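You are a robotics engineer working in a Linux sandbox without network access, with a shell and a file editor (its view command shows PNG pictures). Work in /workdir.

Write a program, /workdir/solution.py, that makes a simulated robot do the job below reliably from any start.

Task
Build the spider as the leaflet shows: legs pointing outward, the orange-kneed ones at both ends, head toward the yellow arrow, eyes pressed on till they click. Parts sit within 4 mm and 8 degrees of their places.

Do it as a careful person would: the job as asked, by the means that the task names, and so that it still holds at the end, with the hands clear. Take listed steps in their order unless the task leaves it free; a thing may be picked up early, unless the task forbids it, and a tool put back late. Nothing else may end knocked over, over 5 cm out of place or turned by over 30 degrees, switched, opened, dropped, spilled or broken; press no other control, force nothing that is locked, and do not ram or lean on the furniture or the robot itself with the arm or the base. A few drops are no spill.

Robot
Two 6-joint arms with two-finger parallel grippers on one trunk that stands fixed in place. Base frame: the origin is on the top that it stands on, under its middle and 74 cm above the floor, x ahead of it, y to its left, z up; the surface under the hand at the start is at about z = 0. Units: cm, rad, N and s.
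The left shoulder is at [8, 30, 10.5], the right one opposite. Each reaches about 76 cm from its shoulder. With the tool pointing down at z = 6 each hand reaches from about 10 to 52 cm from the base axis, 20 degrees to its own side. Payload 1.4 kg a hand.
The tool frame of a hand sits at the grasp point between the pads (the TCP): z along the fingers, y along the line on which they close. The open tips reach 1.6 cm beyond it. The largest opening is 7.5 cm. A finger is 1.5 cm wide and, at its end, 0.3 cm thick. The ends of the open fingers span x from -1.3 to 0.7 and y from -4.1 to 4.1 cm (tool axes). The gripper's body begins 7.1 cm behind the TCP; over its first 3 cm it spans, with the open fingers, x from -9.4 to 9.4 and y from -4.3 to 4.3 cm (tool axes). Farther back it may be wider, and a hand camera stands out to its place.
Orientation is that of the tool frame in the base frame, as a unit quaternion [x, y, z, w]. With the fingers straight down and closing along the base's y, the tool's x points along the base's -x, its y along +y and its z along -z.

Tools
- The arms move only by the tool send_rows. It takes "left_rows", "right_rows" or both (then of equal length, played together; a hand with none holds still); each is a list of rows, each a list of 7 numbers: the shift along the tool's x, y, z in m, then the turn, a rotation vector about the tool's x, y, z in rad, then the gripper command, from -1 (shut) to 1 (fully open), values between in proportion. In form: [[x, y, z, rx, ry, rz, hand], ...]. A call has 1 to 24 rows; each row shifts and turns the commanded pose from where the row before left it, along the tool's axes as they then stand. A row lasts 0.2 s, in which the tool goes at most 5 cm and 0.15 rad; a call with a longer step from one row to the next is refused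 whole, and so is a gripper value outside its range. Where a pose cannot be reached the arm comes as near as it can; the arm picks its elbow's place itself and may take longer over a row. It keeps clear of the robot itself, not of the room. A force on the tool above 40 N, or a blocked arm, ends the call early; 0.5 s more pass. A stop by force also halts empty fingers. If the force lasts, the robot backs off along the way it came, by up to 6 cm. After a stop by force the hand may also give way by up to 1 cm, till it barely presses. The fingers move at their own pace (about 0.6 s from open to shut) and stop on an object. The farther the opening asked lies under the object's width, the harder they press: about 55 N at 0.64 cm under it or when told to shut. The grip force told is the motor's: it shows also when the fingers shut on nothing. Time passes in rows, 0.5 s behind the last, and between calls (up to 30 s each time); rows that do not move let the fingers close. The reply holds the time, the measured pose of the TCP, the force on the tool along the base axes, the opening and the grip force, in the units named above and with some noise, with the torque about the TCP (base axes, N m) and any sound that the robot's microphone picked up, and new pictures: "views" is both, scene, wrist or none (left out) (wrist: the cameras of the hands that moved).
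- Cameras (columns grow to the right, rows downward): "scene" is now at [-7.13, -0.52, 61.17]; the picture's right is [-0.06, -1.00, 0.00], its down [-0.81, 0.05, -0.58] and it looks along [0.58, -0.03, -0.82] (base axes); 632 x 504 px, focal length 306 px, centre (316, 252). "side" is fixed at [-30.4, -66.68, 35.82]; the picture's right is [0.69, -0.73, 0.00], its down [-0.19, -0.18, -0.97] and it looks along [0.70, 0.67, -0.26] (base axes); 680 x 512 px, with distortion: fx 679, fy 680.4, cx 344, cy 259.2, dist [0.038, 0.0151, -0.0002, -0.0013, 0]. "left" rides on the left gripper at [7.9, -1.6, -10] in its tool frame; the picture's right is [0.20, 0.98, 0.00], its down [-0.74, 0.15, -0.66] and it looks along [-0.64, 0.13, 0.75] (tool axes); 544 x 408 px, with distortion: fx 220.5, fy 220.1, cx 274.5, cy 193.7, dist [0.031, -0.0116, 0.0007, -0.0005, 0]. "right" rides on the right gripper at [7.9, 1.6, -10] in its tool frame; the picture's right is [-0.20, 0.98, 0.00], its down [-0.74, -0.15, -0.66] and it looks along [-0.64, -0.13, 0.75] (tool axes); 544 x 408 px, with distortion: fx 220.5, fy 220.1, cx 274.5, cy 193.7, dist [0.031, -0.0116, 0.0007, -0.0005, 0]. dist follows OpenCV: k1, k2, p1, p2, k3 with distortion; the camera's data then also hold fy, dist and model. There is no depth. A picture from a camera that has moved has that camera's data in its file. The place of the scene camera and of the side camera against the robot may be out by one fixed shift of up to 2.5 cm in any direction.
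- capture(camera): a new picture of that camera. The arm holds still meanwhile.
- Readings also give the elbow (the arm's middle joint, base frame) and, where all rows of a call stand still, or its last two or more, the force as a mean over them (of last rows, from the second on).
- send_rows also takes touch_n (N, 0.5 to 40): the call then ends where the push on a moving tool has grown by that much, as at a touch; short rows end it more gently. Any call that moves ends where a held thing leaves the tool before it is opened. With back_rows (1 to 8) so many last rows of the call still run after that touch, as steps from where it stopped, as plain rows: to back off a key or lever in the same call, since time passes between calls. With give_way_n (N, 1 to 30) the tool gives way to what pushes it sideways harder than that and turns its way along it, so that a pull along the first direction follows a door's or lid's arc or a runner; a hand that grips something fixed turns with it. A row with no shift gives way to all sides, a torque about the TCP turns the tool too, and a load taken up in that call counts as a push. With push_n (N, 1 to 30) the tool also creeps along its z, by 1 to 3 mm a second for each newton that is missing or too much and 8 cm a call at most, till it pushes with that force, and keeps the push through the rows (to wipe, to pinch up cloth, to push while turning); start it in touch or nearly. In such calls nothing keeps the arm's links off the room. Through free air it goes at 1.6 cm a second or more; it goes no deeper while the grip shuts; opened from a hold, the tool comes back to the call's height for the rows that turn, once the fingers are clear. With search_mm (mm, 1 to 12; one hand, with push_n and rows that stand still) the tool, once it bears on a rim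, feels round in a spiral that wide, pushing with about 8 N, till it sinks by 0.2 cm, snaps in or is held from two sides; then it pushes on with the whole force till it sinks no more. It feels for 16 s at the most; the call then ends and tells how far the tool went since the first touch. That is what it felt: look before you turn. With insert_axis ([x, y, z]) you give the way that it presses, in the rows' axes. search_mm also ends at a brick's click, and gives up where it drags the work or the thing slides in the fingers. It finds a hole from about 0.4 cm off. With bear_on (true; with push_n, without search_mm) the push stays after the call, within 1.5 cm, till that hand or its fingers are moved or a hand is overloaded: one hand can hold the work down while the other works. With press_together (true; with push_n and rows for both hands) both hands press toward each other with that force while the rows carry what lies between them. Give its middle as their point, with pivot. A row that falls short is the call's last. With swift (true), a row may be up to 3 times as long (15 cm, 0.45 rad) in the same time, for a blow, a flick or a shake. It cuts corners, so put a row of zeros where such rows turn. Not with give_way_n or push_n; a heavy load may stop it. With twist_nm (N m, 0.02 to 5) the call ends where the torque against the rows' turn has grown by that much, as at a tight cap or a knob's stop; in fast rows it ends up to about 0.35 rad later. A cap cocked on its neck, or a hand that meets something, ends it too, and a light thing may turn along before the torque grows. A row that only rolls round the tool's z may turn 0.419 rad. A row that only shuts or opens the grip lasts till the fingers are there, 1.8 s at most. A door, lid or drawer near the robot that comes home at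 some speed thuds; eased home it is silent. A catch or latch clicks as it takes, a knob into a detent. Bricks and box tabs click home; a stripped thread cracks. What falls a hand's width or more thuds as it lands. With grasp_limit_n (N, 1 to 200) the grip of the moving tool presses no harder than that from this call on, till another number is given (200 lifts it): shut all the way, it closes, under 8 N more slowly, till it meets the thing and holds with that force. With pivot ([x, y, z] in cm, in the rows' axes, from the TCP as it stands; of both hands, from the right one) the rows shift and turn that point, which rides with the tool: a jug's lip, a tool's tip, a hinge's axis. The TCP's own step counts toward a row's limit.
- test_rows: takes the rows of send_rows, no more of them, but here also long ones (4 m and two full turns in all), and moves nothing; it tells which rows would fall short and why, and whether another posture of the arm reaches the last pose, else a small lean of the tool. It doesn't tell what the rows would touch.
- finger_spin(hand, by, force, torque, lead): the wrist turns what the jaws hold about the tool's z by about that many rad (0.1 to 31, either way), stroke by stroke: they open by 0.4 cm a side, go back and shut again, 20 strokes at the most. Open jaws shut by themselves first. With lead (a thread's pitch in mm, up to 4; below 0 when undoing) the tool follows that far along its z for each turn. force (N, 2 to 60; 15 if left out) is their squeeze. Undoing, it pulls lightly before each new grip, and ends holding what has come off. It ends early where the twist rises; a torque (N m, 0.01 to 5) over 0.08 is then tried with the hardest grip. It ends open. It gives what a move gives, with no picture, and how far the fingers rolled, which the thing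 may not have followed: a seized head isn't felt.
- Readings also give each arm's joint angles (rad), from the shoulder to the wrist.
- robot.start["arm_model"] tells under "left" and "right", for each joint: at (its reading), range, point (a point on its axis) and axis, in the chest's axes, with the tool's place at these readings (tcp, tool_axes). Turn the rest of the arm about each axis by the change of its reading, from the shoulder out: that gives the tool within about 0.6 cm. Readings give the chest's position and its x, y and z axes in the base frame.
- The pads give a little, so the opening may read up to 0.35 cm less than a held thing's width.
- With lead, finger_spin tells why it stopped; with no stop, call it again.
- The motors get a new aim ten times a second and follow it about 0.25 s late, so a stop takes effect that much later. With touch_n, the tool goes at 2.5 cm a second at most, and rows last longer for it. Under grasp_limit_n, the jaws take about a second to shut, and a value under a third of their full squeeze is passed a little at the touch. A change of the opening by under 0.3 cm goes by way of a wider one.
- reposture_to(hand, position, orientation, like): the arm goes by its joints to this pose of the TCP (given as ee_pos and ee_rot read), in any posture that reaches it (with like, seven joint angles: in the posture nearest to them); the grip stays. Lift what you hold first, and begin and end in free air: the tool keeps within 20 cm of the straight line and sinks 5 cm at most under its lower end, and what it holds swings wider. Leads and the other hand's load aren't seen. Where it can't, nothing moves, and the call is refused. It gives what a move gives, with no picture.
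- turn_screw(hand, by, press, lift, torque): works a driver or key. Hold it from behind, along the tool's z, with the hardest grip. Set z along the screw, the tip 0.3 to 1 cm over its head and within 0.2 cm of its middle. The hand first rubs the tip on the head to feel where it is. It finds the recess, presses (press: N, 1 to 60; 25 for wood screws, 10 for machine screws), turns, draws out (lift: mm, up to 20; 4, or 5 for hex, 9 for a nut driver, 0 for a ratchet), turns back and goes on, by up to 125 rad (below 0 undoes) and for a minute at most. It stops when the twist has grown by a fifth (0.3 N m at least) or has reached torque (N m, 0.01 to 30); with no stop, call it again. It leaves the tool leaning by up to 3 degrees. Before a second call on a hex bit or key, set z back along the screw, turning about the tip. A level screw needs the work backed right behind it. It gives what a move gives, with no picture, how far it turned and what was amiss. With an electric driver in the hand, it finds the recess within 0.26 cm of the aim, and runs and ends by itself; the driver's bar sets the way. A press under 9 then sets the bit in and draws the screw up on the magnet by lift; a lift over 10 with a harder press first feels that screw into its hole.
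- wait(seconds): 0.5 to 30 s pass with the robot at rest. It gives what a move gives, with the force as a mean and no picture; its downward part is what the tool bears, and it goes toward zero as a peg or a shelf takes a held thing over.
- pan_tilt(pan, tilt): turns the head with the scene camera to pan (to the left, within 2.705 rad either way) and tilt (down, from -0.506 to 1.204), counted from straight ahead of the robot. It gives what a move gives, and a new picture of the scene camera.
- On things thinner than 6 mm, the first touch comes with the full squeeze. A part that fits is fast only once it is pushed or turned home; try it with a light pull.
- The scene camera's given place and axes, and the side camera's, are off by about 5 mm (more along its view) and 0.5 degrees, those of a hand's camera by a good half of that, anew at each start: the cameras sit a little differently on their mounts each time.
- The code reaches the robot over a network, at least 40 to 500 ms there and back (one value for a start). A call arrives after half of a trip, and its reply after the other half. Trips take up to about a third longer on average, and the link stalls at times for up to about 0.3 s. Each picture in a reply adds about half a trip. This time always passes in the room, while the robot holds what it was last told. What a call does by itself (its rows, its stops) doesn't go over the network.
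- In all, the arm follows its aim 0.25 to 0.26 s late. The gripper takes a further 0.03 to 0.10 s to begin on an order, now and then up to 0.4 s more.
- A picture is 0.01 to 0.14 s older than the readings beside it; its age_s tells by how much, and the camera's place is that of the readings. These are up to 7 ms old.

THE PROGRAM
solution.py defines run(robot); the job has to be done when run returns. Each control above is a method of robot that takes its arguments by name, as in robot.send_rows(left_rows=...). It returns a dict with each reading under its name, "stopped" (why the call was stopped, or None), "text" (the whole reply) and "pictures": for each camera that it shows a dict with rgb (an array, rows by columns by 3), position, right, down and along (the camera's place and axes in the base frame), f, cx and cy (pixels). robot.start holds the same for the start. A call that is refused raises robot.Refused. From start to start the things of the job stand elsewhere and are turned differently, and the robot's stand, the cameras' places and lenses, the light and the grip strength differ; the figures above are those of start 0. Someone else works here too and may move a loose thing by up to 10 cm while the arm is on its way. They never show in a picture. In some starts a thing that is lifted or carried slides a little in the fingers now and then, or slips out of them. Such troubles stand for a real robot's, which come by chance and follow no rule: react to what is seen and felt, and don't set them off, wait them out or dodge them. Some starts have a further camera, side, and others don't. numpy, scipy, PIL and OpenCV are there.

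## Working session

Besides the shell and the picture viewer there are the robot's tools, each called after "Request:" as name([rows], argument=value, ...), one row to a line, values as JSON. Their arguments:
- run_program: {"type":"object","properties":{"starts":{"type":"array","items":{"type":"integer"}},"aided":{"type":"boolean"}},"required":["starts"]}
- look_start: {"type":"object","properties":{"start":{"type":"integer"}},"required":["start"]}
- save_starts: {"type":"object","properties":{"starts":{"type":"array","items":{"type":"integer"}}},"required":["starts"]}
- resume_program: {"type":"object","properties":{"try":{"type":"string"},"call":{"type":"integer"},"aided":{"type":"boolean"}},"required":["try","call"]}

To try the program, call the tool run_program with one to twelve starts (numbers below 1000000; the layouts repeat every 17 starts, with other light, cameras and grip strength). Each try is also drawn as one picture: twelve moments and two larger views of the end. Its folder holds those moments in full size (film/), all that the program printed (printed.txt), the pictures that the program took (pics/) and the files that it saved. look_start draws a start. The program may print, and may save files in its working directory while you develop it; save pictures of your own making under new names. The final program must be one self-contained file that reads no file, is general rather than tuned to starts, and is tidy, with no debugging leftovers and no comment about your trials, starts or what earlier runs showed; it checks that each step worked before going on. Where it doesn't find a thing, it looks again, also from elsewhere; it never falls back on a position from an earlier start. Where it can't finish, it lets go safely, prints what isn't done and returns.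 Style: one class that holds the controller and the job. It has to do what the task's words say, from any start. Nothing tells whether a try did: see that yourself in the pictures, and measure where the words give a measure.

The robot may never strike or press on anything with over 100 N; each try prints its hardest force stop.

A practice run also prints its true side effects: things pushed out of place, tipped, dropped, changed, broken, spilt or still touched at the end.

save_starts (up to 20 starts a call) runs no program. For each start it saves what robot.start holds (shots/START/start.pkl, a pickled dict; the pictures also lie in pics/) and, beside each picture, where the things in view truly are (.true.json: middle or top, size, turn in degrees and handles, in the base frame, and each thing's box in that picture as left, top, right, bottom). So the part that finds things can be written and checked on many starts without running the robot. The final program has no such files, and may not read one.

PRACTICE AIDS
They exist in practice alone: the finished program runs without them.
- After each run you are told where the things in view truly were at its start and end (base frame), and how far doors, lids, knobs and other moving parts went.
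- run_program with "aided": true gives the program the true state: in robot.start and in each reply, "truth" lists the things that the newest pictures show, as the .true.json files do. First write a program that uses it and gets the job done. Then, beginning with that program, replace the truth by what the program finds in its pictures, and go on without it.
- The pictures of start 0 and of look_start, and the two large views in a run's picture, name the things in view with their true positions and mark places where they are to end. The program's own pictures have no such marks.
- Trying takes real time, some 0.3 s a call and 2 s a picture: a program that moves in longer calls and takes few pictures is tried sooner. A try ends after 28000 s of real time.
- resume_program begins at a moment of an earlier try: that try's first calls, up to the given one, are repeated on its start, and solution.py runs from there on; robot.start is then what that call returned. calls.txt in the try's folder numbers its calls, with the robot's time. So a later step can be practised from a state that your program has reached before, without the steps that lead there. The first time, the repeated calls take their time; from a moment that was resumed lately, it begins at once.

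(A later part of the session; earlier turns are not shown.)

```bash
cd /workdir/src; cat a_head.py b_shapes.py b2_models.py c_class.py
```

```text
"""Builds the spider prop: abdomen, eight legs, head and two eyes, in the leaflet's order.

The web printed on the board is the yardstick by which both arms and their cameras are
calibrated. Parts are found by fitting their shapes to pictures from several sides: where they lie,
in the fingers above their socket, and once they are let go. Poses are 4x4 matrices in the base
frame and lengths are in cm.
"""
from types import SimpleNamespace as Record

import cv2
import numpy as np
from scipy import ndimage
from scipy.optimize import least_squares
from scipy.spatial import ConvexHull
from scipy.spatial.distance import cdist
from scipy.spatial.transform import Rotation

PALE, DARK, RED, ORANGE, YELLOW, PURPLE, WOOD, UNSEEN = range(8)
norm = np.linalg.norm


# ---------------------------------------------------------------------------------- geometry

def frame(rot=np.eye(3), pos=(0, 0, 0)):
    rot, pos = np.asarray(rot, float), np.asarray(pos, float)
    pose = np.zeros(np.broadcast_shapes(rot.shape[:-2], pos.shape[:-1]) + (4, 4))
    pose[..., :3, :3], pose[..., :3, 3], pose[..., 3, 3] = rot, pos, 1
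    return pose


def shift(x=0, y=0, z=0):
    return frame(pos=np.stack(np.broadcast_arrays(x, y, z), -1))


def twist(vector):
    """The pose for a shift and a rotation vector, given as six numbers."""
    vector = np.asarray(vector, float)
    rot = Rotation.from_rotvec(vector[..., 3:].reshape(-1, 3)).as_matrix()
    return frame(rot.reshape(vector.shape[:-1] + (3, 3)), vector[..., :3])


def untwist(pose):
    return np.concatenate([pose[..., :3, 3], Rotation.from_matrix(pose[..., :3, :3]).as_rotvec()], -1)


def turn(axis, degrees):
    return twist(np.multiply.outer(np.radians(degrees), np.eye(6)[3 + "xyz".index(axis)]))


def inverse(pose):
    back = np.swapaxes(pose[..., :3, :3], -1, -2)
    return frame(back, -(back @ pose[..., :3, 3:])[..., 0])


def moved(pose, points):
    """Points, or spheres as x, y, z and radius, carried along by one pose or by many."""
    points = np.atleast_2d(points)
    out = np.empty(pose.shape[:-2] + points.shape)
    out[..., :3] = points[:, :3] @ np.swapaxes(pose[..., :3, :3], -1, -2) + pose[..., None, :3, 3]
    out[..., 3:] = points[:, 3:]
    return out


def unit(vectors):
    return vectors / np.maximum(norm(vectors, axis=-1, keepdims=True), 1e-9)


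def pointing(z, y=(0.001, 1, 0.002)):
    """The orientation with the given z axis whose y axis is nearest to the given one."""
    z = unit(np.asarray(z, float))
    x = unit(np.cross(y, z))
    return np.stack([x, np.cross(z, x), z], -1)


def angle(a, b):
    return np.degrees(np.arccos(np.clip((unit(a) * unit(b)).sum(-1), -1, 1)))


def lattice(*axes):
    return np.stack(np.meshgrid(*axes, indexing="ij"), -1).reshape(-1, len(axes)).astype(float)


def directions(count):
    """Unit vectors spread evenly over the sphere."""
    z, around = 1 - (2 * np.arange(count) + 1) / count, np.arange(count) * np.pi * (3 - 5 ** 0.5)
    return np.c_[np.sqrt(1 - z * z) * np.cos(around), np.sqrt(1 - z * z) * np.sin(around), z]


def trace(origin, rays, things):
    """What each unit ray meets first: the numbers of the thing and of its solid, and its colour."""
    depth = np.full(len(rays), np.inf)
    found = np.tile([-1, -1, WOOD], (len(rays), 1))
    for i, (pose, solids) in enumerate(things):
        start, ways = (origin - pose[:3, 3]) @ pose[:3, :3], rays @ pose[:3, :3]
        offsets = np.array([s.centre for s in solids]) - start
        reach = (offsets ** 2).sum(1) - np.array([s.radius for s in solids]) ** 2
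        near = np.maximum(ways @ offsets.T, 0) ** 2 > reach
        for j in np.flatnonzero(near.any(0)):
            rows, planes = np.flatnonzero(near[:, j]), solids[j].planes
            slope = ways[rows] @ planes[:, :3].T + 1e-12
            cross = -(planes[:, :3] @ start + planes[:, 3]) / slope
            enter = np.where(slope < 0, cross, 0).max(1)
            hit = (enter < np.where(slope > 0, cross, np.inf).min(1)) & (enter < depth[rows])
            depth[rows[hit]], found[rows[hit]] = enter[hit], (i, j, solids[j].colour)
    return found.T


# ------------------------------------------------------------------------------------ shapes

def solid(colour, *points):
    """The convex hull of some points."""
    hull = ConvexHull(np.vstack(points))
    corners = hull.points[hull.vertices]
    centre = (corners.min(0) + corners.max(0)) / 2
    return Record(colour=colour, corners=corners, centre=centre, radius=norm(corners - centre, axis=1).max(),
                  planes=np.unique(hull.equations.round(5), axis=0), faces=hull.points[hull.simplices],
                  normals=hull.equations[:, :3])


def ball(centre, radii, count=70):
    return centre + directions(count) * radii


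def oval(a, b, z, y=0, power=2, count=24):
    around = np.arange(count) * 2 * np.pi / count
    rim = np.c_[np.cos(around), np.sin(around)]
    return np.c_[rim / norm(rim, power, axis=1, keepdims=True) * (a, b) + (0, y), np.full(count, z)]


def square(half, z):
    return lattice([-half, half], [-half, half], [z])


def rod(a, b, radius_a, radius_b):
    way = np.subtract(b, a)
    ends = np.r_[oval(radius_a, radius_a, 0, count=16), oval(radius_b, radius_b, norm(way), count=16)]
    return moved(frame(pointing(way), a), ends)


def beads(a, b, radius_a, radius_b, count):
    return np.linspace([*a, radius_a], [*b, radius_b], count)


BOARD_TOP = 1.6
BOARD_RIM = np.vstack([lattice([-15, 15], [-11.5, 11.5]), lattice([-10.5, 10.5], [-16, 16])])
LEG_SOCKETS = [shift(side * x, y, 5.2) @ turn("z", 90 - side * (90 - heading))
               for x, y, heading in ((1.66, 3.01, 52.5), (2.12, 1.04, 17), (2.12, -1.04, -17), (1.66, -3.01, -52.5))
               for side in (1, -1)]
ABDOMEN_SOCKET = shift(0, 9.9, 3.45)
HEAD_SOCKET = shift(0, -7, 3.65)
BOARD_SOLIDS = [
    solid(PURPLE, *(np.c_[BOARD_RIM, np.full(8, z)] for z in (0, BOARD_TOP))),
    solid(UNSEEN, oval(3.2, 4.5, BOARD_TOP, power=2.3), oval(3.3, 4.6, 4.2, power=2.3), oval(3, 4.3, 5.05, power=2.3)),
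    solid(UNSEEN, moved(ABDOMEN_SOCKET, np.r_[square(1.08, 0), square(1.08, -2)])),
    solid(UNSEEN, moved(HEAD_SOCKET, np.r_[square(0.97, 0), square(0.97, -2)]))]

# A finger in sections: z, least x, greatest x and thickness, in the tool's axes.
FINGER = np.array([[1.6, -0.4, 0.3, 0.2], [1.2, -0.9, 0.6, 0.3], [0.6, -1.6, 0.65, 0.45], [0, -2.1, 0.75, 0.55],
                   [-1, -3, 0.8, 0.9], [-2, -3.8, 0.8, 1.35], [-3, -5, 0.8, 1.75], [-4, -6.5, 0.8, 2.15],
                   [-5, -8.8, 0.8, 2.45], [-6, -9.4, 0.8, 2.55], [-7.6, -9.4, 0.8, 2.55]])
HAND_SOLIDS = [solid(DARK, lattice([-9.6, 1], [-4.7, 4.7], [-10, -5.9])),
               solid(DARK, rod((-4.4, 0, -9), (-4.4, 0, -21), 3.2, 4.5))]
CAMERA_SOLIDS = [solid(DARK, rod((-2, 0, -12), (11, 0, -11), 1.5, 4))]
HAND_SPHERES = np.vstack([lattice([-8.2, -5.6, -3, -0.4], [-3.2, 0, 3.2], [-7.8], [2.3]),
                          lattice([-8.2], [-3, 0, 3], [-9.8], [2.1]),
                          beads((-4.4, 0, -11), (-4.4, 0, -14), 3.7, 3.9, 2)])


def finger_solids(side):
    corners = [lattice([low, high], [0, side * thick], [z]) for z, low, high, thick in FINGER]
    return [solid(DARK, *corners[:7]), solid(DARK, *corners[6:])]


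def finger_spheres():
    """Spheres that fill the finger on the +y side when it is shut, with more to spare toward its root."""
    rows = []
    for z, low, high, thick in FINGER:
        half, spare = thick / 2, np.clip(-0.08 * z, 0, 0.4)
        rows.append(beads((low + half, half + spare, min(z, 1.5)), (high - half, half + spare, min(z, 1.5)),
                          half + spare, half + spare, 2 if z > 1.5 else 4))
    return np.vstack(rows)


def web_lines():
    """Points on the printed web and the way in which its threads run there."""
    threads = []
    along = np.linspace(0.15, 0.85, 5)
    for spoke in np.radians(np.arange(15, 360, 30)):
        threads.append(np.outer(np.arange(4.7, 17, 0.75), [np.cos(spoke), np.sin(spoke)]))
        around = spoke + np.radians(30) * along
        sag = 1 - 0.019 * np.sin(np.pi * along) - 0.212 * along * (1 - along)
        threads += [(3.6 + 2.25 * ring) * np.c_[sag * np.cos(around), sag * np.sin(around)] for ring in range(1, 7)]
    threads = [np.c_[thread * (1, 32 / 30), np.full(len(thread), BOARD_TOP)] for thread in threads]
    points, ways = np.vstack(threads), np.vstack([np.gradient(thread, axis=0) for thread in threads])
    inside = beyond_board(points) < -0.4
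    return points[inside], unit(ways[inside])


def beyond_board(points):
    x, y = np.abs(points[..., 0]), np.abs(points[..., 1])
    return np.max([x - 15, y - 16, (x + y - 26.5) / 2 ** 0.5], axis=0)


FINGER_SOLIDS = {side: finger_solids(side) for side in (1, -1)}
FINGER_SPHERES = finger_spheres()
WEB_POINTS, WEB_WAYS = web_lines()


STAND_BOXES = [(np.eye(4), (16, 8.5, 1.2)), (np.eye(4), (0.9, 7.2, 4.8))]
STAND_SOLIDS = [solid(WOOD, moved(pose, lattice(*[(-h, h) for h in half]))) for pose, half in STAND_BOXES]
WIDE = 7.5
FAR = 3.0
MAP_CORNER = np.array([-10, -130])
MAP_SIZE = (90, 260)
CLUTTER_HEIGHT = 11


class SpiderBuilder:
    """The controller of the two arms, and the job."""

    def __init__(self, robot):
        self.robot = robot
        self.readings = robot.start
        self.random = np.random.default_rng(0)
        self.arms = [self.make_arm("left"), self.make_arm("right")]
        self.wood = {}
        self.scene_error = np.eye(4)
        self.board = None
        self.stands = []
        self.parts = []
        self.clutter = np.zeros(MAP_SIZE)
        self.clicks = 0
```

```bash
cd /workdir/src; cat d_vision.py f_parts.py
```

```text
    # ---------------------------------------------------------------------------- pictures

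    def colours(self, view):
        """Sorts the pixels by colour, judged against the table's wood as this camera has seen it so far."""
        image = cv2.GaussianBlur(view.rgb.astype(np.float32), (0, 0), 0.7) + 4
        image[[0, -1]] = image[:, [0, -1]] = 1
        table = self.at(image, self.project(view, lattice(np.arange(5, 55, 1.5), np.arange(-60, 61, 1.5), [0])))
        r, g, b = table.T
        table = table[(g > 1.1 * b) & (g < 1.6 * b) & (np.abs(r / g - 1.05) < 0.14) & (g > 70)]
        seen = self.wood.setdefault(view.camera, [])
        if len(table) > 150:
            seen.append(np.percentile(table, 60, axis=0))
        wood = np.median(seen[-9:], axis=0) if seen else np.array([135, 128, 104])
        r, g, b = (image / wood * (1.06, 1, 0.81)).transpose(2, 0, 1)
        hue = (g - b) / np.maximum(r - b, 1e-3)
        vivid = (np.minimum(g, b) < 0.55 * r) & (r > 0.36)
        woody = (g > 1.11 * b) & (np.abs(r / g - 1.06) < 0.13)
        purple = (b > 1.1 * g) & (b > 0.97 * r) & (b > 0.48)
        tests = [vivid & (hue < 0.17), vivid & (hue < 0.55), vivid, purple, g < np.where(woody, 0.4, 0.57), woody]
        labels = np.select(tests, [RED, ORANGE, YELLOW, PURPLE, DARK, WOOD], PALE).astype(np.uint8)
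        labels[[0, -1]] = labels[:, [0, -1]] = UNSEEN
        return labels

    @staticmethod
    def distort(view, a, b):
        k1, k2, p1, p2, k3 = view.dist
        r2 = np.minimum(a * a + b * b, 3.5)
        gain = 1 + r2 * (k1 + r2 * (k2 + r2 * k3))
        return a * gain + 2 * p1 * a * b + p2 * (r2 + 2 * a * a), b * gain + p1 * (r2 + 2 * b * b) + 2 * p2 * a * b

    def project(self, view, points):
        local = (points - view.pose[:3, 3]) @ view.pose[:3, :3]
        slope = np.clip(local[..., :2] / np.maximum(local[..., 2:], 1e-3), -5, 5)
        return np.stack(self.distort(view, slope[..., 0], slope[..., 1]), -1) * view.focal + view.centre

    def rays(self, view, pixels):
        slope = wanted = (pixels - view.centre) / view.focal
        for _ in range(3):
            slope = slope + wanted - np.stack(self.distort(view, *slope.T), -1)
        return unit(np.c_[slope, np.ones(len(slope))]) @ view.pose[:3, :3].T

    @staticmethod
    def at(image, pixels):
        """The nearest pixels' values; beyond the picture, those of its rim."""
        index = np.rint(pixels).astype(int)
        return image[np.clip(index[..., 1], 0, image.shape[0] - 1), np.clip(index[..., 0], 0, image.shape[1] - 1)]

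    @staticmethod
    def between(image, pixels):
        return ndimage.map_coordinates(image, [pixels[..., 1], pixels[..., 0]], np.float32, order=1, mode="nearest")

    def covered(self, view, things, step=4):
        """The mask of the pixels in which some things show, a little widened."""
        height, width = view.labels.shape
        columns, rows = np.arange(step / 2, width, step), np.arange(step / 2, height, step)
        hit = trace(view.pose[:3, 3], self.rays(view, lattice(columns, rows)), things)[0] >= 0
        mask = cv2.dilate(hit.reshape(len(columns), -1).T.astype(np.uint8), np.ones((3, 3)))
        return cv2.resize(mask, (width, height), interpolation=cv2.INTER_NEAREST) > 0

    def robot_things(self, camera):
        """The robot as it now stands in a camera's way."""
        things = []
        for arm in self.arms:
            tool = self.tool(arm)
            things.append((tool, HAND_SOLIDS + (CAMERA_SOLIDS if arm.name != camera else [])))
            things += [(tool @ shift(y=side * self.opening(arm) / 2), FINGER_SOLIDS[side]) for side in (1, -1)]
            spine = self.spine(arm, self.joints(arm, tool))
            if np.isfinite(spine).all():
                links = list(zip(spine, spine[1:]))[:2 if arm.name == camera else 4]
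                things.append((np.eye(4), [solid(UNSEEN, ball(a, 5.5, 24), ball(b, 5.5, 24)) for a, b in links]))
        return things

    def make_view(self, camera, picture, pose):
        view = Record(camera=camera, pose=pose, rgb=np.asarray(picture["rgb"]), robot=self.robot_things(camera),
                      focal=np.array([picture["f"], picture.get("fy", picture["f"])]),
                      centre=np.array([picture["cx"], picture["cy"]]), dist=picture.get("dist", np.zeros(5)))
        view.labels = self.colours(view)
        view.clear = np.where(self.covered(view, view.robot), np.uint8(UNSEEN), view.labels)
        return view

    @staticmethod
    def camera_pose(picture):
        axes = np.array([picture["right"], picture["down"], picture["along"]]).T
        return frame(Rotation.from_matrix(axes).as_matrix(), picture["position"])

    def scene_view(self):
        picture = self.robot.capture(camera="scene")["pictures"]["scene"]
        return self.make_view("scene", picture, self.scene_error @ self.camera_pose(picture))

    def look(self, arm):
        """A picture from a hand's camera. Where it shows the web, that tells where the hand truly is."""
        picture = self.robot.capture(camera=arm.name)["pictures"][arm.name]
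        read = self.joints(arm, arm.seat @ self.camera_pose(picture) @ inverse(arm.given_mount))
        arm.slack = np.zeros(6)
        view = self.make_view(arm.name, picture, self.forward(arm, read + arm.bias) @ arm.mount)
        board, threads = self.sight_web(view, rough=len(arm.sightings) < 6)
        if board is not None:
            from_board = inverse(board) @ view.pose
            if threads > 120:
                arm.sightings.append((read, from_board))
                self.calibrate()
            view.pose = self.board @ from_board
            arm.slack = np.nan_to_num(self.joints(arm, view.pose @ inverse(arm.mount)) - read - arm.bias)
            view.robot = self.robot_things(arm.name)
        view.read = read  #DEV
        return view

    # ----------------------------------------------------------------------------- fitting

    def climb(self, score, poses, spread, centre=(0, 0, 0), rounds=14, keep=1, trials=400):
        """Improves poses by random steps about a point of theirs, dropping the worse ones on the way."""
        values, pivot = score(poses), frame(pos=centre)
        for size, count in zip(np.geomspace(1, 0.12, rounds), np.geomspace(len(poses), min(keep, len(poses)), rounds)):
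            steps = self.random.normal(size=(len(poses), max(trials // len(poses), 6), 6)) * spread * size
            steps *= self.random.random(steps.shape) < 0.6
            tried = (poses @ pivot)[:, None] @ twist(steps) @ inverse(pivot)
            got = score(tried.reshape(-1, 4, 4)).reshape(len(poses), -1)
            better = got.max(1) > values
            poses = np.where(better[:, None, None], tried[np.arange(len(poses)), got.argmax(1)], poses)
            values = np.maximum(values, got.max(1))
            order = np.argsort(-values)[:round(count)]
            poses, values = poses[order], values[order]
        return poses, values

    @staticmethod
    def peak(strength, guide, offsets):
        """Along each row: where the strength peaks next to the guide's greatest value, and that value."""
        rows, last = np.arange(len(guide)), len(offsets) - 2
        index = np.clip((guide * np.exp(-0.7 * (offsets / offsets[-1]) ** 2)).argmax(1), 1, last)
        value = guide[rows, index]
        for _ in range(2):
            near = strength[rows[:, None], index[:, None] + [-1, 0, 1]]
            index = np.clip(index + near.argmax(1) - 1, 1, last)
        before, top, after = (strength[rows, index + k] for k in (-1, 0, 1))
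        fine = np.clip(0.5 * (before - after) / np.minimum(before - 2 * top + after, -1e-6), -1, 1)
        return offsets[index] + fine * (offsets[1] - offsets[0]), value

    def adjust(self, pose, matches, expected, doubt, scale, centre=(0, 0, 0)):
        """The pose that lays points on the lines in which they were seen, held to an expected pose by its doubt."""
        pivot = frame(pos=centre)
        slopes, gaps = [], []
        for view, points, normals, offsets in matches:
            pixels = self.project(view, moved(pose, points))
            nudged = self.project(view, moved(pose @ frame(pos=np.eye(3) * 1e-3), points))
            slope = ((nudged - pixels) * normals).sum(-1).T / 1e-3
            slopes.append(np.c_[slope, np.cross(points - centre, slope)])
            gaps.append(offsets)
        slopes, gaps = np.vstack(slopes), np.concatenate(gaps)
        back, hold = untwist(inverse(pose @ pivot) @ expected @ pivot), np.diag(1 / np.asarray(doubt) ** 2)
        step = np.zeros(6)
        for width in (4 * scale, 2 * scale, scale, scale):
            weighted = slopes.T / (1 + ((gaps - slopes @ step) / width) ** 2)
            step = np.linalg.solve(weighted @ slopes + hold, weighted @ gaps + hold @ back)
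        return pose @ pivot @ twist(step) @ inverse(pivot)

    # --------------------------------------------------------------- board and calibration

    def board_score(self, view):
        """A function that tells how well poses of the board explain a picture's colours."""
        points = lattice(np.arange(-21, 22, 1.5), np.arange(-21, 22, 1.5), [BOARD_TOP])
        points += self.random.uniform(-0.7, 0.7, points.shape) * (1, 1, 0)
        points = points[norm(points[:, :2], axis=1) > 7]
        worth = np.zeros((len(points), 8))
        worth[:, PURPLE] = np.where(beyond_board(points) < 0, 1, -1)
        worth[:, WOOD] = np.where(beyond_board(points) < 0, -1, 0)
        body = np.r_[oval(2.9, 4.2, 4, count=16), oval(0.5, 2, 5, count=8)]
        arrow = lattice([-0.5, 0, 0.5], [-13.2, -13.7, -14.2], [BOARD_TOP])
        marks = np.zeros((len(body) + len(arrow), 8))
        marks[:, PURPLE], marks[:len(body), DARK], marks[len(body):, YELLOW] = -1, 1, 4
        points, worth = np.r_[points, body, arrow], np.r_[worth, marks]
        return lambda poses: worth[np.arange(len(points)), self.at(view.clear, self.project(view, moved(poses, points)))].sum(-1)

    def sight_web(self, view, rough):
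        """The board's pose as this picture shows it, or None, and on how many points of the web that rests."""
        purple = cv2.blur((view.clear == PURPLE).astype(np.float32), (7, 7)) > 0.5
        purple &= cv2.dilate(np.isin(view.clear, (DARK, UNSEEN, YELLOW)).astype(np.uint8), np.ones((7, 7))) == 0
        if purple.sum() < 3000:
            return None, 0
        green = np.log(view.rgb[..., 1].astype(np.float32) + 10)
        ridges = cv2.GaussianBlur(green, (0, 0), 0.8) - cv2.GaussianBlur(green, (0, 0), 2.5)
        starts, doubt = [self.board], np.repeat([0.2, 0.007], 3)
        if rough:
            outline = self.board_score(view)
            soft = cv2.GaussianBlur(np.clip(ridges, -0.02, 0.04) * purple, (0, 0), 1.3)
            poses, _ = self.climb(outline, np.tile(self.board, (12, 1, 1)), [3, 3, 1, 0.04, 0.04, 0.08], keep=6)
            starts, _ = self.climb(
                lambda tried: outline(tried) + 40 * self.at(soft, self.project(view, moved(tried, WEB_POINTS))).sum(-1),
                np.repeat(poses, 4, axis=0), [0.5, 0.5, 0.6, 0.025, 0.025, 0.025], rounds=20, keep=3)
            doubt = np.repeat([2, 0.1], 3)
        for start in starts:
            board = start
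            for reach in (5, 4, 3, 2, 2):
                pixels = self.project(view, moved(board, WEB_POINTS))
                shown = self.at(purple, pixels)
                if shown.sum() < 50:
                    break
                pixels, points = pixels[shown], WEB_POINTS[shown]
                ways = unit(self.project(view, moved(board, points + 0.05 * WEB_WAYS[shown])) - pixels)
                normals, offsets = ways[:, ::-1] * (-1, 1), np.arange(-reach, reach + 0.1, 0.5)
                across = pixels[:, None] + offsets[:, None] * normals[:, None]
                profile = np.mean([self.between(ridges, across + k * ways[:, None]) for k in range(-2, 3)], axis=0)
                gaps, height = self.peak(profile, profile, offsets)
                good = height > 0.012
                board = self.adjust(board, [(view, points[good], normals[good], gaps[good])], start, doubt, reach / 8)
            else:
                exact = good & (np.abs(gaps) < 0.7)
                if exact.mean() > 0.72:
                    return board, exact.sum()
        return None, 0

    def calibrate(self):
        """Finds the board's place and each arm's joint offsets, seat and camera mount from all sightings of the web."""
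        sighted = [(arm, *map(np.array, zip(*arm.sightings))) for arm in self.arms if arm.sightings]
        usual = np.r_[np.radians([1, 1, 1, 3, 3, 3]), np.repeat([0.3, 0.006, 0.6], 3), 0.012, 0.012]

        def misfit(values, tolerance):
            self.board, errors = shift(*values[:2]) @ turn("z", values[2]), []
            for (arm, read, from_board), own in zip(sighted, values[3:].reshape(len(sighted), -1)):
                arm.bias, arm.mount = own[:6].copy(), arm.given_mount @ twist(own[6:12])
                arm.seat = frame(pos=arm.base) @ twist([*own[12:], 0]) @ frame(pos=-arm.base)
                camera = self.forward(arm, read + arm.bias) @ arm.mount
                error = (untwist(inverse(camera) @ self.board @ from_board) / np.repeat([0.06, 0.002], 3)).ravel()
                errors += [np.sign(error) * tolerance * np.sqrt(np.log1p((error / tolerance) ** 2)), own / usual]
            return np.concatenate(errors)

        values = np.r_[self.board[:2, 3], np.degrees(untwist(self.board)[5]), np.zeros(len(usual) * len(sighted))]
        for tolerance in (100, 3):
            values = least_squares(misfit, values, max_nfev=4, x_scale="jac", args=(tolerance,)).x
        misfit(values, 3)

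    def find_board(self):
        """Finds the board and its arrow with the scene camera, turning the head if need be."""
        for pan in (None, 0, 0.7, -0.7):
            if pan is not None:
                self.readings = self.robot.pan_tilt(pan=pan, tilt=0.95)
            view = self.scene_view()
            xs, ys = np.arange(5, 65), np.arange(-75, 76)
            purple = self.at(view.clear, self.project(view, lattice(xs, ys, [BOARD_TOP]))) == PURPLE
            share = ndimage.uniform_filter(purple.reshape(len(xs), -1).astype(float), 29, mode="constant")
            i, j = np.unravel_index(share.argmax(), share.shape)
            poses = shift(xs[i], ys[j]) @ turn("z", np.arange(0, 360, 7.5))
            score = self.board_score(view)
            board = self.climb(score, poses, [2, 2, 0.5, 0, 0, 0.08])[0][0]
            board = self.climb(score, board @ turn("z", [0, 90, 180, 270] * 3), [1, 1, 1, 0, 0, 0.04])[0][0]
            arrow = moved(board, lattice(np.arange(-2, 2.1, 0.4), np.arange(-16, -12, 0.4), [BOARD_TOP]))
            if share.max() > 0.3 and (self.at(view.labels, self.project(view, arrow)) == YELLOW).sum() > 5:
                self.board = shift(z=-board[2, 3]) @ board
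                return
        raise RuntimeError("the board with its yellow arrow is not to be seen")

    # ------------------------------------------------------------------------ seeing parts

    def surroundings(self, part):
        things = [(other.pose, other.shape.solids) for other in self.parts if other is not part]
        return things + [(self.board, BOARD_SOLIDS)] + [(stand, STAND_SOLIDS) for stand in self.stands]

    def outline(self, view, shape, pose):
        """Points on the outline of each solid of a shape, their outward normals in the picture and their solids."""
        points, normals, owners = [], [], []
        for number, piece in enumerate(shape.solids):
            pixels = self.project(view, moved(pose, piece.corners))
            ring = cv2.convexHull(pixels.astype(np.float32), returnPoints=False)[:, 0]
            ring = np.r_[ring, ring[0]]
            sides = np.diff(pixels[ring], axis=0)
            length = np.r_[0, np.cumsum(norm(sides, axis=1) + 1e-6)]
            count = int(np.clip(length[-1] / 3, 6, 70))
            places = (np.arange(count) + 0.5) * length[-1] / count
            points.append(np.stack([np.interp(places, length, column) for column in piece.corners[ring].T], -1))
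            normals.append(unit(sides[np.searchsorted(length, places) - 1])[:, ::-1] * (1, -1))
            owners.append(np.full(count, number))
        return np.vstack(points), np.vstack(normals), np.concatenate(owners)

    def showing_edges(self, view, part, pose):
        """The points of the outline where an edge must show, the colour on one side and the normal away from it."""
        points, normals, owners = self.outline(view, part.shape, pose)
        pixels = self.project(view, moved(pose, points))
        probes = np.r_[pixels - normals, pixels + 1.2 * normals, pixels + 3.5 * normals]
        things = [(pose, part.shape.solids)] + self.surroundings(part) + view.robot
        thing, piece, (inner, outer, farther) = trace(view.pose[:3, 3], self.rays(view, probes), things).reshape(3, 3, -1)
        usable = (thing[0] == 0) & (piece[0] == owners) & (self.at(view.labels, probes).reshape(3, -1) != UNSEEN).all(0)
        usable &= (outer != inner) & (farther != inner) & (outer != UNSEEN) & (farther != UNSEEN)
        usable &= (inner != PALE) | ((outer != WOOD) & (outer == farther))
        normals[inner == PALE] *= -1
        return points[usable], normals[usable], np.where(inner == PALE, outer, inner)[usable]

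    def match_edges(self, view, pixels, normals, colours, reach):
        """How far along its normal each point is from the edge of its colour, and whether there is such an edge."""
        offsets = np.arange(-reach - 3, reach + 3.1, 0.5)
        across = pixels[:, None] + offsets[:, None] * normals[:, None]
        same = (self.at(view.labels, across) == colours[:, None]).astype(float)
        ends = ndimage.correlate1d(same, np.r_[np.ones(4), np.zeros(3), -np.ones(4)] / 4, mode="nearest")
        profile = np.stack([self.between(view.rgb[..., k], across) for k in range(3)], -1)
        profile = np.concatenate([profile, 1.5 * np.diff(profile)], -1)
        steepness = norm(ndimage.gaussian_filter1d(profile, 1.4, axis=1, order=1), axis=-1)
        gaps, value = self.peak(steepness, np.maximum(ends - 0.3, 0) * np.sqrt(steepness), offsets)
        return gaps, value > 0.5

    def fit(self, part, pose, views, doubt=(2, 2, 2, 0.4, 0.4, 0.4), reaches=(7, 4, 2)):
        """Lays a part's outline on the edges in some pictures. Gives the pose and, for each picture, the
        numbers of the outline's points that met their edge and of those that should have."""
        expected = pose
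        for reach in reaches:
            edges = [(view, *self.showing_edges(view, part, pose)) for view in views]
            for _ in range(2):
                matches, tally = [], []
                for view, points, normals, colours in edges:
                    gaps, found = self.match_edges(view, self.project(view, moved(pose, points)), normals, colours, reach)
                    matches.append((view, points[found], normals[found], gaps[found]))
                    close = 0.8 + 0.07 * view.focal[0] / norm(view.pose[:3, 3] - pose[:3, 3])
                    tally.append(((found & (np.abs(gaps) < close)).sum(), len(found)))
                pose = self.adjust(pose, matches, expected, doubt, 0.5 + reach / 5, part.shape.centre)
        return pose, np.array(tally)

    def likeness(self, part, views, near):
        """A function that tells how well poses of a part near some point explain the colours; about 1 at best."""
        shape, sights = part.shape, []
        for view in views:
            distance = norm(view.pose[:3, 3] - near)
            middle = self.project(view, near)
            span = 1.3 * view.focal[0] * (shape.radius + 2) / distance
            step = max(2, int(span / 40))
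            low = np.clip(middle - span, 0, view.labels.shape[::-1]).astype(int)
            cells = (np.clip(middle + span, 0, view.labels.shape[::-1]).astype(int) - low) // step
            labels = view.labels.copy()
            if cells.min() > 0:
                rays = self.rays(view, low + step * (lattice(*map(np.arange, cells)) + 0.5))
                colour = trace(view.pose[:3, 3], rays, self.surroundings(part) + view.robot)[2].reshape(cells).T
                taken = ndimage.binary_dilation(~np.isin(colour, (WOOD, PURPLE))).repeat(step, 0).repeat(step, 1)
                patch = labels[low[1]:, low[0]:][:taken.shape[0], :taken.shape[1]]
                telling = (patch == RED) & ~ndimage.binary_dilation(colour == RED).repeat(step, 0).repeat(step, 1)
                patch[taken & ~telling] = UNSEEN
                sights.append((view, labels))

        def score(poses):
            total = np.zeros(len(poses))
            points, centres = moved(poses, shape.skin), moved(poses, shape.centre)
            for view, labels in sights:
                side = (((view.pose[:3, 3] - centres) @ poses[:, :3, :3])[:, 0] @ SIDES.T).argmax(1)
                worth = shape.worth[np.arange(len(shape.skin)), self.at(labels, self.project(view, points))]
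                total += (shape.showing[side] * worth).sum(1) / len(sights)
            return total
        return score
```

```bash
cd /workdir/src; cat e_motion.py x_collect.py; cat ../dev/ed.py ../dev/dv.py
```

```text
    # -------------------------------------------------------------------------- kinematics

    def make_arm(self, name):
        """An arm's measures. Its joints are counted as yaw, shoulder, elbow, wrist pitch, wrist yaw and roll."""
        start, used = self.robot.start, [0, 1, 3, 4, 5, 6]
        model, chest = start["arm_model"][name], np.array(start["chest position"])
        point, axis = np.array(model["point"])[used] + chest, np.array(model["axis"])[used]
        tool = frame(Rotation.from_matrix(np.array(model["tool_axes"]).T).as_matrix(), model["tcp"] + chest)
        wrist = point[4] + axis[4] * ((point[5] - point[4]) @ axis[4])
        arm = Record(name=name, side=np.sign(point[0, 1]), base=np.r_[point[0, :2], point[1, 2]],
                     crank=norm(point[1, :2] - point[0, :2]), lengths=norm(np.diff([*point[1:4], wrist], axis=0), axis=1),
                     overhang=(tool[:3, 3] - wrist) @ tool[:3, :3], bias=np.zeros(6), slack=np.zeros(6),
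                     seat=np.eye(4), sightings=[], part=None, grip=None, width=WIDE, synced=False)
        level = unit(np.cross([0, 0, 1], point[1] - point[0]))
        senses = [[0, 0, 1], level, level, level, np.cross(level, wrist - point[3]), tool[:3, 2]]
        travel = np.array(model["range"])[used] - np.array(model["at"])[used, None]
        limits = self.joints(arm, tool)[:, None] + np.sign((axis * senses).sum(1))[:, None] * travel
        arm.low, arm.high = limits.min(1) + 0.14, limits.max(1) - 0.14
        arm.low[2] = max(arm.low[2], 0.3)
        arm.aim = self.read_joints(arm)
        arm.mount = arm.given_mount = inverse(self.forward(arm, arm.aim)) @ self.camera_pose(start["pictures"][name])
        lens = arm.mount[:3, 3] + (1, 0, -1)
        arm.spheres = np.r_[HAND_SPHERES, beads((0, 0, -12), lens, 1.6, 1.6, 5)[:-1], [[*lens, 2.4]]]
        return arm

    @staticmethod
    def spine(arm, q):
        """The arm's foot, shoulder, elbow and two wrist joints."""
        slopes, zero = np.cumsum(q[..., 1:4], -1), np.zeros(q.shape[:-1] + (1,))
        out = np.cumsum(np.concatenate([zero, zero + arm.crank, arm.lengths * np.sin(slopes)], -1), -1)
        up = np.cumsum(np.concatenate([zero - 8, zero + 8, arm.lengths * np.cos(slopes)], -1), -1)
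        points = arm.base + np.stack([out * np.cos(q[..., :1]), out * np.sin(q[..., :1]), up], -1)
        return points @ arm.seat[:3, :3].T + arm.seat[:3, 3]

    def forward(self, arm, q):
        angles = np.degrees(q)
        pose = (arm.seat @ turn("z", angles[..., 0]) @ turn("y", angles[..., 1:4].sum(-1))
                @ turn("x", angles[..., 4]) @ turn("z", angles[..., 5]))
        pose[..., :3, 3] = self.spine(arm, q)[..., -1, :] + pose[..., :3, :3] @ arm.overhang
        return pose

    @staticmethod
    def joints(arm, pose):
        """The joint angles for poses of the tool; NaN where they are too far away."""
        pose = inverse(arm.seat) @ pose
        wrist = pose[..., :3, 3] - pose[..., :3, :3] @ arm.overhang - arm.base
        yaw = np.arctan2(wrist[..., 1], wrist[..., 0])
        hand = turn("z", -np.degrees(yaw)) @ pose
        pitch = (np.arctan2(hand[..., 0, 2], hand[..., 2, 2]) + 0.5) % (2 * np.pi) - 0.5
        upper, fore, last = arm.lengths
        out = norm(wrist[..., :2], axis=-1) - arm.crank - last * np.sin(pitch)
        up = wrist[..., 2] - last * np.cos(pitch)
        bend = (out ** 2 + up ** 2 - upper ** 2 - fore ** 2) / (2 * upper * fore)
        elbow = np.arccos(np.where(np.abs(bend) <= 1, bend, np.nan))
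        shoulder = np.arctan2(out, up) - np.arctan2(fore * np.sin(elbow), upper + fore * bend)
        return np.stack([yaw, shoulder, elbow, pitch - shoulder - elbow, -np.arcsin(np.clip(hand[..., 1, 2], -1, 1)),
                         np.arctan2(hand[..., 1, 0], hand[..., 1, 1])], -1)

    @staticmethod
    def leeway(arm, q):
        """How far the joints are from their limits; below zero where a posture can't be taken."""
        return np.nan_to_num(np.minimum(q - arm.low, arm.high - q).min(-1), nan=-1)

    def read_joints(self, arm):
        rot = Rotation.from_quat(self.readings[arm.name + "_ee_rot"]).as_matrix()
        return self.joints(arm, arm.seat @ frame(rot, self.readings[arm.name + "_ee_pos"]))

    def posture(self, arm):
        return self.read_joints(arm) + arm.bias + arm.slack

    def tool(self, arm):
        return self.forward(arm, self.posture(arm))

    def opening(self, arm):
        return self.readings[arm.name + "_opening"]

    def other(self, arm):
        return self.arms[arm is self.arms[0]]

    # --------------------------------------------------------------------------- free room

    @staticmethod
    def hand_spheres(arm, width):
        finger = FINGER_SPHERES + (0, width / 2, 0, 0)
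        return np.r_[finger, finger * (1, -1, 1, 1), arm.spheres]

    def link_spheres(self, arm, q):
        """Spheres round the links, from the foot to the wrist."""
        places = np.array([0, 0.5, 1, 1.2, 1.4, 1.6, 1.8, 2, 2.2, 2.4, 2.6, 2.8, 3, 3.5, 4])
        radii = np.array([4.6, 4.6, 5, 4, 4, 4, 4.5, 6.5, 6, 5, 4.5, 4.5, 4.8, 5, 4.8])
        centres = np.maximum(1 - np.abs(places[:, None] - np.arange(5)), 0) @ self.spine(arm, q)
        return np.concatenate([centres, np.broadcast_to(radii[:, None], centres.shape[:-1] + (1,))], -1)

    @staticmethod
    def load_spheres(arm):
        return moved(arm.grip, arm.part.shape.spheres) if arm.part else np.zeros((0, 4))

    def arm_spheres(self, arm, q):
        hand = np.r_[self.hand_spheres(arm, self.opening(arm)), self.load_spheres(arm)]
        return np.r_[self.link_spheres(arm, q), moved(self.forward(arm, q), hand)]

    def part_spheres(self, without=None):
        lying = [moved(part.pose, part.shape.spheres) for part in self.parts
                 if part is not without and all(arm.part is not part for arm in self.arms)]
        return np.vstack(lying + [np.zeros((0, 4))])

    def boxes(self):
        """What stands fixed, as poses and half sizes: board, sockets, stands, the arms' feet and the camera's mast."""
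        board = self.board
        boxes = [(board, (15, 11.5, BOARD_TOP)), (board, (10.5, 16, BOARD_TOP)), (board, (13.2, 14.2, BOARD_TOP)),
                 (board, (3.1, 2.8, 5.2)), (board, (2.3, 4.3, 5.2)),
                 (board @ ABDOMEN_SOCKET @ shift(z=-1), (1.08, 1.08, 1)),
                 (board @ HEAD_SOCKET @ shift(z=-1), (0.97, 0.97, 1)),
                 (shift(x=-3), (6.5, 3.5, 80)), (np.eye(4), (5, 5, 2))]
        boxes += [(arm.seat @ shift(*arm.base[:2]), (4, 10, 2)) for arm in self.arms]
        return boxes + [(stand @ pose, half) for stand in self.stands for pose, half in STAND_BOXES]

    @staticmethod
    def gap(spheres, others):
        """For each set of spheres, the least gap to some other spheres, up to FAR."""
        flat = spheres.reshape(-1, 4)
        gaps = np.full(len(flat), FAR)
        for start in range(0, len(others), 32):
            group = others[start:start + 32]
            low, high = (group[:, :3] - group[:, 3:]).min(0), (group[:, :3] + group[:, 3:]).max(0)
            near = np.maximum(low - flat[:, :3], flat[:, :3] - high).max(1) - flat[:, 3] < FAR
            apart = (cdist(flat[near, :3], group[:, :3]) - group[:, 3]).min(1) - flat[near, 3]
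            gaps[near] = np.minimum(gaps[near], apart)
        return gaps.reshape(spheres.shape[:-1]).min(-1, initial=FAR)

    def fixed_gap(self, spheres):
        """For each set of spheres, the least gap to the table and to all that stands on it but the parts."""
        flat = spheres.reshape(-1, 4)
        x, y, z, radius = flat.T
        aside = np.abs(y - self.board[1, 3])
        leaflet = max(self.board[0, 3] + 16.5, 52) + 0.25 * np.minimum(z, 30) + np.clip(aside - 28, 0, 3) - x
        gaps = np.minimum(z, leaflet)
        gaps = np.minimum(gaps, np.maximum(62 - aside, z - 35))
        gaps = np.minimum(gaps, np.maximum(self.at(self.clutter, flat[:, 1::-1] - MAP_CORNER[::-1]), z - CLUTTER_HEIGHT))
        low = np.flatnonzero((z - radius < 5.2 + FAR) | (x - radius < 4 + FAR))
        for pose, half in self.boxes():
            beyond = np.abs((flat[low, :3] - pose[:3, 3]) @ pose[:3, :3]) - half
            gaps[low] = np.minimum(gaps[low], norm(np.maximum(beyond, 0), axis=1) + np.minimum(beyond.max(1), 0))
        return (gaps - radius).reshape(spheres.shape[:-1]).min(-1, initial=FAR)

    def room(self, arm, q, obstacles, width=None):
        """For each posture, the least gap round the arm, its hand and (unless a width is given) its load."""
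        hand = (self.hand_spheres(arm, width) if width is not None
                else np.r_[self.hand_spheres(arm, self.opening(arm)), self.load_spheres(arm)])
        hand, links = moved(self.forward(arm, q), hand), self.link_spheres(arm, q)
        own = norm(hand[:, ::2, None, :3] - links[:, None, :11, :3], axis=-1) - hand[:, ::2, 3:] - links[:, None, :11, 3]
        moving = np.concatenate([hand, links[:, 4:]], 1)
        return np.min([own.min((1, 2)), self.fixed_gap(moving), self.gap(moving, obstacles)], axis=0)

    def obstacles(self, arm, without=None):
        other = self.other(arm)
        return np.r_[self.part_spheres(without), self.arm_spheres(other, self.posture(other))]

    def sweep(self, arm, a, b):
        """Roughly how far the hand's outermost points go between two postures."""
        return norm((b - a) * (40, 40, 35, 25, 20, 15), axis=-1)

    def find_path(self, arm, goal):
        """Postures that lead clear of everything to a goal: two random trees, grown till they meet."""
        start, obstacles = self.posture(arm), self.obstacles(arm)
        ends = np.array([start, goal])
        end_room = self.room(arm, ends, obstacles)

        def advance(a, b):
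            steps = np.linspace(a, b, int(self.sweep(arm, a, b) / 1.5) + 2)
            away = self.sweep(arm, steps[:, None], ends)
            needed = np.minimum((end_room - 0.15 + 0.08 * away).min(1), 1.5)
            for first in range(0, len(steps), 16):
                blocked = self.room(arm, steps[first:first + 16], obstacles) < needed[first:first + 16]
                if blocked.any():
                    return steps[max(first + blocked.argmax() - 2, 0)], False
            return b, True

        if advance(start, goal)[1]:
            return [goal]
        trees = [[[start]], [[goal]]]
        for attempt in range(300):
            around = (self.rest(arm), ends[attempt % 2], ends.mean(0))[attempt // 2 % 3]
            target = np.clip(around + self.random.normal(size=6) * self.random.uniform(0.1, 0.7), arm.low, arm.high)
            for tree in (trees[attempt % 2], trees[1 - attempt % 2]):
                branch = min(tree, key=lambda way: self.sweep(arm, way[-1], target))
                target, arrived = advance(branch[-1], target)
                tree.append(branch + [target])
            if arrived:
                ahead, path = trees[0][-1][1:] + trees[1][-1][-2::-1], [start]
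                while ahead:
                    skip = next((k for k in range(len(ahead) - 1, 0, -1) if advance(path[-1], ahead[k])[1]), 0)
                    path.append(ahead[skip])
                    ahead = ahead[skip + 1:]
                return path[1:]
        raise RuntimeError(f"no free way for the {arm.name} arm")

    # ------------------------------------------------------------------------------ moving

    def send(self, arm, aims, **options):
        """Plays one row for each posture that the motors are to aim at. Raises where the robot stops short."""
        for first in range(0, len(aims), 24):
            chunk = np.array([arm.aim, *aims[first:first + 24]])
            poses = self.forward(arm, chunk)
            steps = untwist(inverse(poses[:-1]) @ poses[1:]) * np.repeat([0.01, 1], 3)
            rows = np.c_[steps, np.full(len(steps), 2 * arm.width / WIDE - 1)].tolist()
            self.readings = self.robot.send_rows(**{arm.name + "_rows": rows}, **options)
            arm.aim = chunk[-1]
            text = self.readings["text"]
            self.clicks += "click" in text
            if self.readings["stopped"] or "out of reach" in text or "would meet" in text:
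                arm.aim, arm.synced = self.read_joints(arm), False
                raise RuntimeError(f"the {arm.name} arm stopped: {self.readings['stopped'] or 'out of reach'}")

    def follow(self, arm, path, pace=3.5, rest=1):
        """Goes through postures at so many cm a row, starting and ending softly."""
        corners = np.array([arm.aim, *(np.array(path) - arm.bias - arm.slack)])
        fine = np.vstack([np.linspace(a, b, 30, endpoint=False) for a, b in zip(corners, corners[1:])] + [corners[-1]])
        poses = self.forward(arm, fine)
        steps = untwist(inverse(poses[:-1]) @ poses[1:])
        cost = np.max([norm(steps[:, :3], axis=1) / pace, norm(steps[:, 3:], axis=1) / min(0.135, pace / 12),
                       np.abs(np.diff(fine, axis=0)).max(1) / 0.2], axis=0)
        clock = np.r_[0, np.cumsum(cost + 1e-9)]
        speeds = np.r_[0.4, np.ones(int(clock[-1])), 0.55, 0.2]
        ticks = np.r_[np.cumsum(speeds) / speeds.sum(), np.ones(rest)] * clock[-1]
        self.send(arm, np.stack([np.interp(ticks, clock, joint) for joint in fine.T], -1))

    def travel(self, arm, goal):
        self.follow(arm, self.find_path(arm, goal), pace=3 if arm.part else 4)
        if not arm.synced and self.room(arm, goal[None], self.obstacles(arm))[0] > 1:
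            self.sync(arm)

    def sync(self, arm):
        """Sets the motors' aim outright, since rows only ever shift it."""
        pose = inverse(arm.seat) @ self.forward(arm, arm.aim)
        self.readings = self.robot.reposture_to(
            hand=arm.name, position=pose[:3, 3].tolist(), like=list(self.readings[arm.name + "_joint angles"]),
            orientation=Rotation.from_matrix(pose[:3, :3]).as_quat().tolist())
        arm.synced = True

    def slide(self, arm, pose, pace=1.0, rest=1):
        """Takes the tool to a pose along a straight line."""
        start = self.forward(arm, arm.aim + arm.bias + arm.slack)
        path = self.joints(arm, start @ twist(np.linspace(0, 1, 7)[1:, None] * untwist(inverse(start) @ pose)))
        if self.leeway(arm, path).min() < -0.1:
            raise RuntimeError(f"the {arm.name} arm can't go straight there")
        self.follow(arm, path, pace, rest)

    def settle(self, arm, size=0.8):
        """Rocks the joints ever less, by some degrees at first, so that friction leaves them at their aim."""
        swings = np.radians(size) * np.linspace(1, 0, 10) * np.tile([1, -1], 5)
        self.send(arm, arm.aim + np.outer(swings, [1, 1, -1, 1, 1, 1]))

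    def set_fingers(self, arm, width, **options):
        arm.width = float(np.clip(width, 0, WIDE))
        self.send(arm, [arm.aim] * 2, **options)

    @staticmethod
    def rest(arm):
        """A folded posture with the hand high above the table."""
        return np.radians([0, -25, 88, 80, 0, 0])

    def viewpoints(self, arm, target, distances, count=4000):
        """Postures in which a hand's camera has a point before it, above the fingers in its picture."""
        toward = unit(self.random.normal(size=(count, 3)) + (0, 0, -0.6))
        distance = self.random.uniform(*distances, (count, 1))
        spin, down, aside = self.random.uniform((0, 8, -25), (360, 24, 25), (count, 3)).T
        cameras = frame(pointing(toward), target - distance * toward) @ turn("z", spin) @ turn("x", -down) @ turn("y", aside)
        q = self.joints(arm, cameras @ inverse(arm.mount))
        usable = self.leeway(arm, q) > 0.05
        return q[usable], cameras[usable]

    def raise_arms(self):
        for arm in self.arms:
            self.slide(arm, shift(z=3) @ self.tool(arm) @ turn("y", -8), pace=2, rest=0)
            self.slide(arm, shift(x=-3, z=9) @ self.tool(arm) @ turn("y", -25), pace=3, rest=0)
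            self.follow(arm, [self.rest(arm)])
            self.sync(arm)

    def look_at(self, arm, target, distances, earlier=(), variety=1.0):
        q, cameras = self.viewpoints(arm, target, distances, 12000)
        cost = self.sweep(arm, q, self.posture(arm)) / 100
        if variety==1:
            cost += 9*(angle(cameras[:, :3, 3] - target,np.array([0,0,1.]))>42)
            if arm.sightings: cost -= 1.5*np.minimum(cdist(q,[r for r,_ in arm.sightings]).min(1),1.1)
        for view in earlier:
            cost += variety * np.exp(-(angle(cameras[:, :3, 3] - target, view.pose[:3, 3] - target) / 30) ** 2)
        order = np.argsort(cost); obstacles = self.obstacles(arm)
        for first in range(0, len(q), 50):
            batch = q[order[first:first + 50]]
            free = batch[self.room(arm, batch, obstacles) > 1.6]
            if len(free):
                self.travel(arm, free[0])
                return self.look(arm)
        raise RuntimeError("no view")

import pickle,time
def run(robot):
    np.set_printoptions(precision=2,suppress=True)
    s=SpiderBuilder(robot); out={}
    try:
        s.raise_arms(); s.find_board(); print('board',untwist(s.board),time.process_time())
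        for arm in s.arms:
            V=out['board'+arm.name]=[]
            for i in range(10):
                V.append(s.look_at(arm,s.board[:3,3]+(0,0,2),(20,32),V))
            print(len(arm.sightings),np.degrees(arm.bias),untwist(inverse(arm.given_mount)@arm.mount)[:3],untwist(s.board),round(time.process_time()),s.readings['time'])
            s.travel(arm,s.rest(arm))
        tr={}
        for t in robot.start['truth']+robot.capture(camera='scene')['truth']: tr[t['name'],tuple(np.round(t['centre']))]=t
        out['truth']=list(tr.values())
        s.clutter[:]=9; s.clutter[50:,:90]=0
        for t in tr.values():
            P=shift(*t['centre'])@turn('z',t['yaw']); n=t['name']
            if 'stand' in n: s.stands.append(shift(z=-2.4)@P@turn('z',90))
            elif 'leg' in n: s.parts.append(Record(name=n,pose=P,shape=Record(spheres=np.r_[beads((-6.5,0,-1),(-1.6,0,4.3),.8,.8,6),beads((-1.6,0,4.3),(4.2,0,1.3),.8,.8,6),beads((4.2,0,1.3),(7,0,-4),.8,.8,6)])))
            elif 'spider' in n: s.parts.append(Record(name=n,tilt=t['tilt'],pose=P,shape=Record(spheres=np.array([[0,0,0,max(t['size'])/2+.3]]))))
        for i,p in enumerate(s.parts):
            if 'leg' in p.name and i not in(1,2,5,6): continue
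            d={'eye':(10,13),'head':(12,15),'abdomen':(15,20),'leg':(20,26)}[p.name.split()[-1]]
            arm=s.arms[int(p.pose[1,3]<0)]; V=out[p.name+str(i)]=[]; out['P'+p.name+str(i)]=p.pose
            for k in range(3 if 'eye' in p.name and not p.tilt else 4 if 'leg' in p.name else 7):
                try: V.append(s.look_at(arm,p.pose[:3,3],d,V,3))
                except RuntimeError as e: print(e,[l for l in s.readings['text'].split('\n') if 'reach' in l],np.degrees(s.posture(arm)),s.room(arm,s.posture(arm)[None],s.obstacles(arm)))
            s.travel(arm,s.rest(arm))
        print(round(time.process_time()))
    finally:
        s.robot=None; pickle.dump((s.__dict__,out),open('out.pkl','wb'))
def sub(f,*pairs):
    f='/workdir/src/'+f; t=open(f).read()
    for a,b in zip(pairs[::2],pairs[1::2]):
        assert t.count(a)==1,(t.count(a),a)
        t=t.replace(a,b)
    open(f,'w').write(t)
def method(f,name,new):
    import re
    f='/workdir/src/'+f; t=open(f).read()
    m=re.search(r'(    @staticmethod\n)?    def '+name+r'\(.*?\n\n(?=    [@d#]|\n|\Z)',t,re.S); assert m,name
    open(f,'w').write(t[:m.start()]+(new.strip('\n')+'\n\n' if new.strip() else '')+t[m.end():])
import sys,pickle,time; sys.path.insert(0,'/workdir')
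from solution import *
import solution
np.set_printoptions(precision=2,suppress=True,linewidth=170)
def load(run,f='out.pkl'):
    d,out=pickle.load(open(f'/workdir/runs/{run}/{f}','rb')); s=SpiderBuilder.__new__(SpiderBuilder); s.__dict__=d; return s,out
def save(f,im): cv2.imwrite('/workdir/tmp/'+f,np.ascontiguousarray(im[...,::-1]) if im.ndim==3 else im)
def grid(ims,c):
    ims=list(ims)
    while len(ims)%c: ims.append(ims[0]*0)
    return np.vstack([np.hstack(ims[i:i+c]) for i in range(0,len(ims),c)])
def dots(im,uv,c=(0,255,0),r=1):
    for p in uv.reshape(-1,2): cv2.circle(im,tuple(int(a) for a in np.rint(p*8)),int(r*8),c,-1,cv2.LINE_AA,3)
    return im
PAL=np.array([[230,230,230],[0,0,0],[255,0,0],[255,140,0],[255,255,0],[130,60,220],[150,170,110],[0,160,200]],'u1')
def crop(s,v,c,r,n=240,img=None):
    z=np.array(c)-v.pose[:3,3]; d=norm(z); z/=d; a=unit(np.cross(z,[0,0,1.])); b=np.cross(z,a)
    g=np.linspace(-r,r,n); X=np.array(c)+g[None,:,None]*a+g[:,None,None]*b
    uv=s.project(v,X).astype('f4'); im=cv2.remap(v.rgb if img is None else img,uv[...,0],uv[...,1],cv2.INTER_CUBIC)
    im=(255*(im/255.)**.7).astype('u1')
    cv2.putText(im,'d%.0f az%.0f el%.0f'%(d,np.degrees(np.arctan2(-z[1],-z[0])),np.degrees(np.arcsin(-z[2]))),(3,12),0,.4,(255,0,0),1); return im
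```

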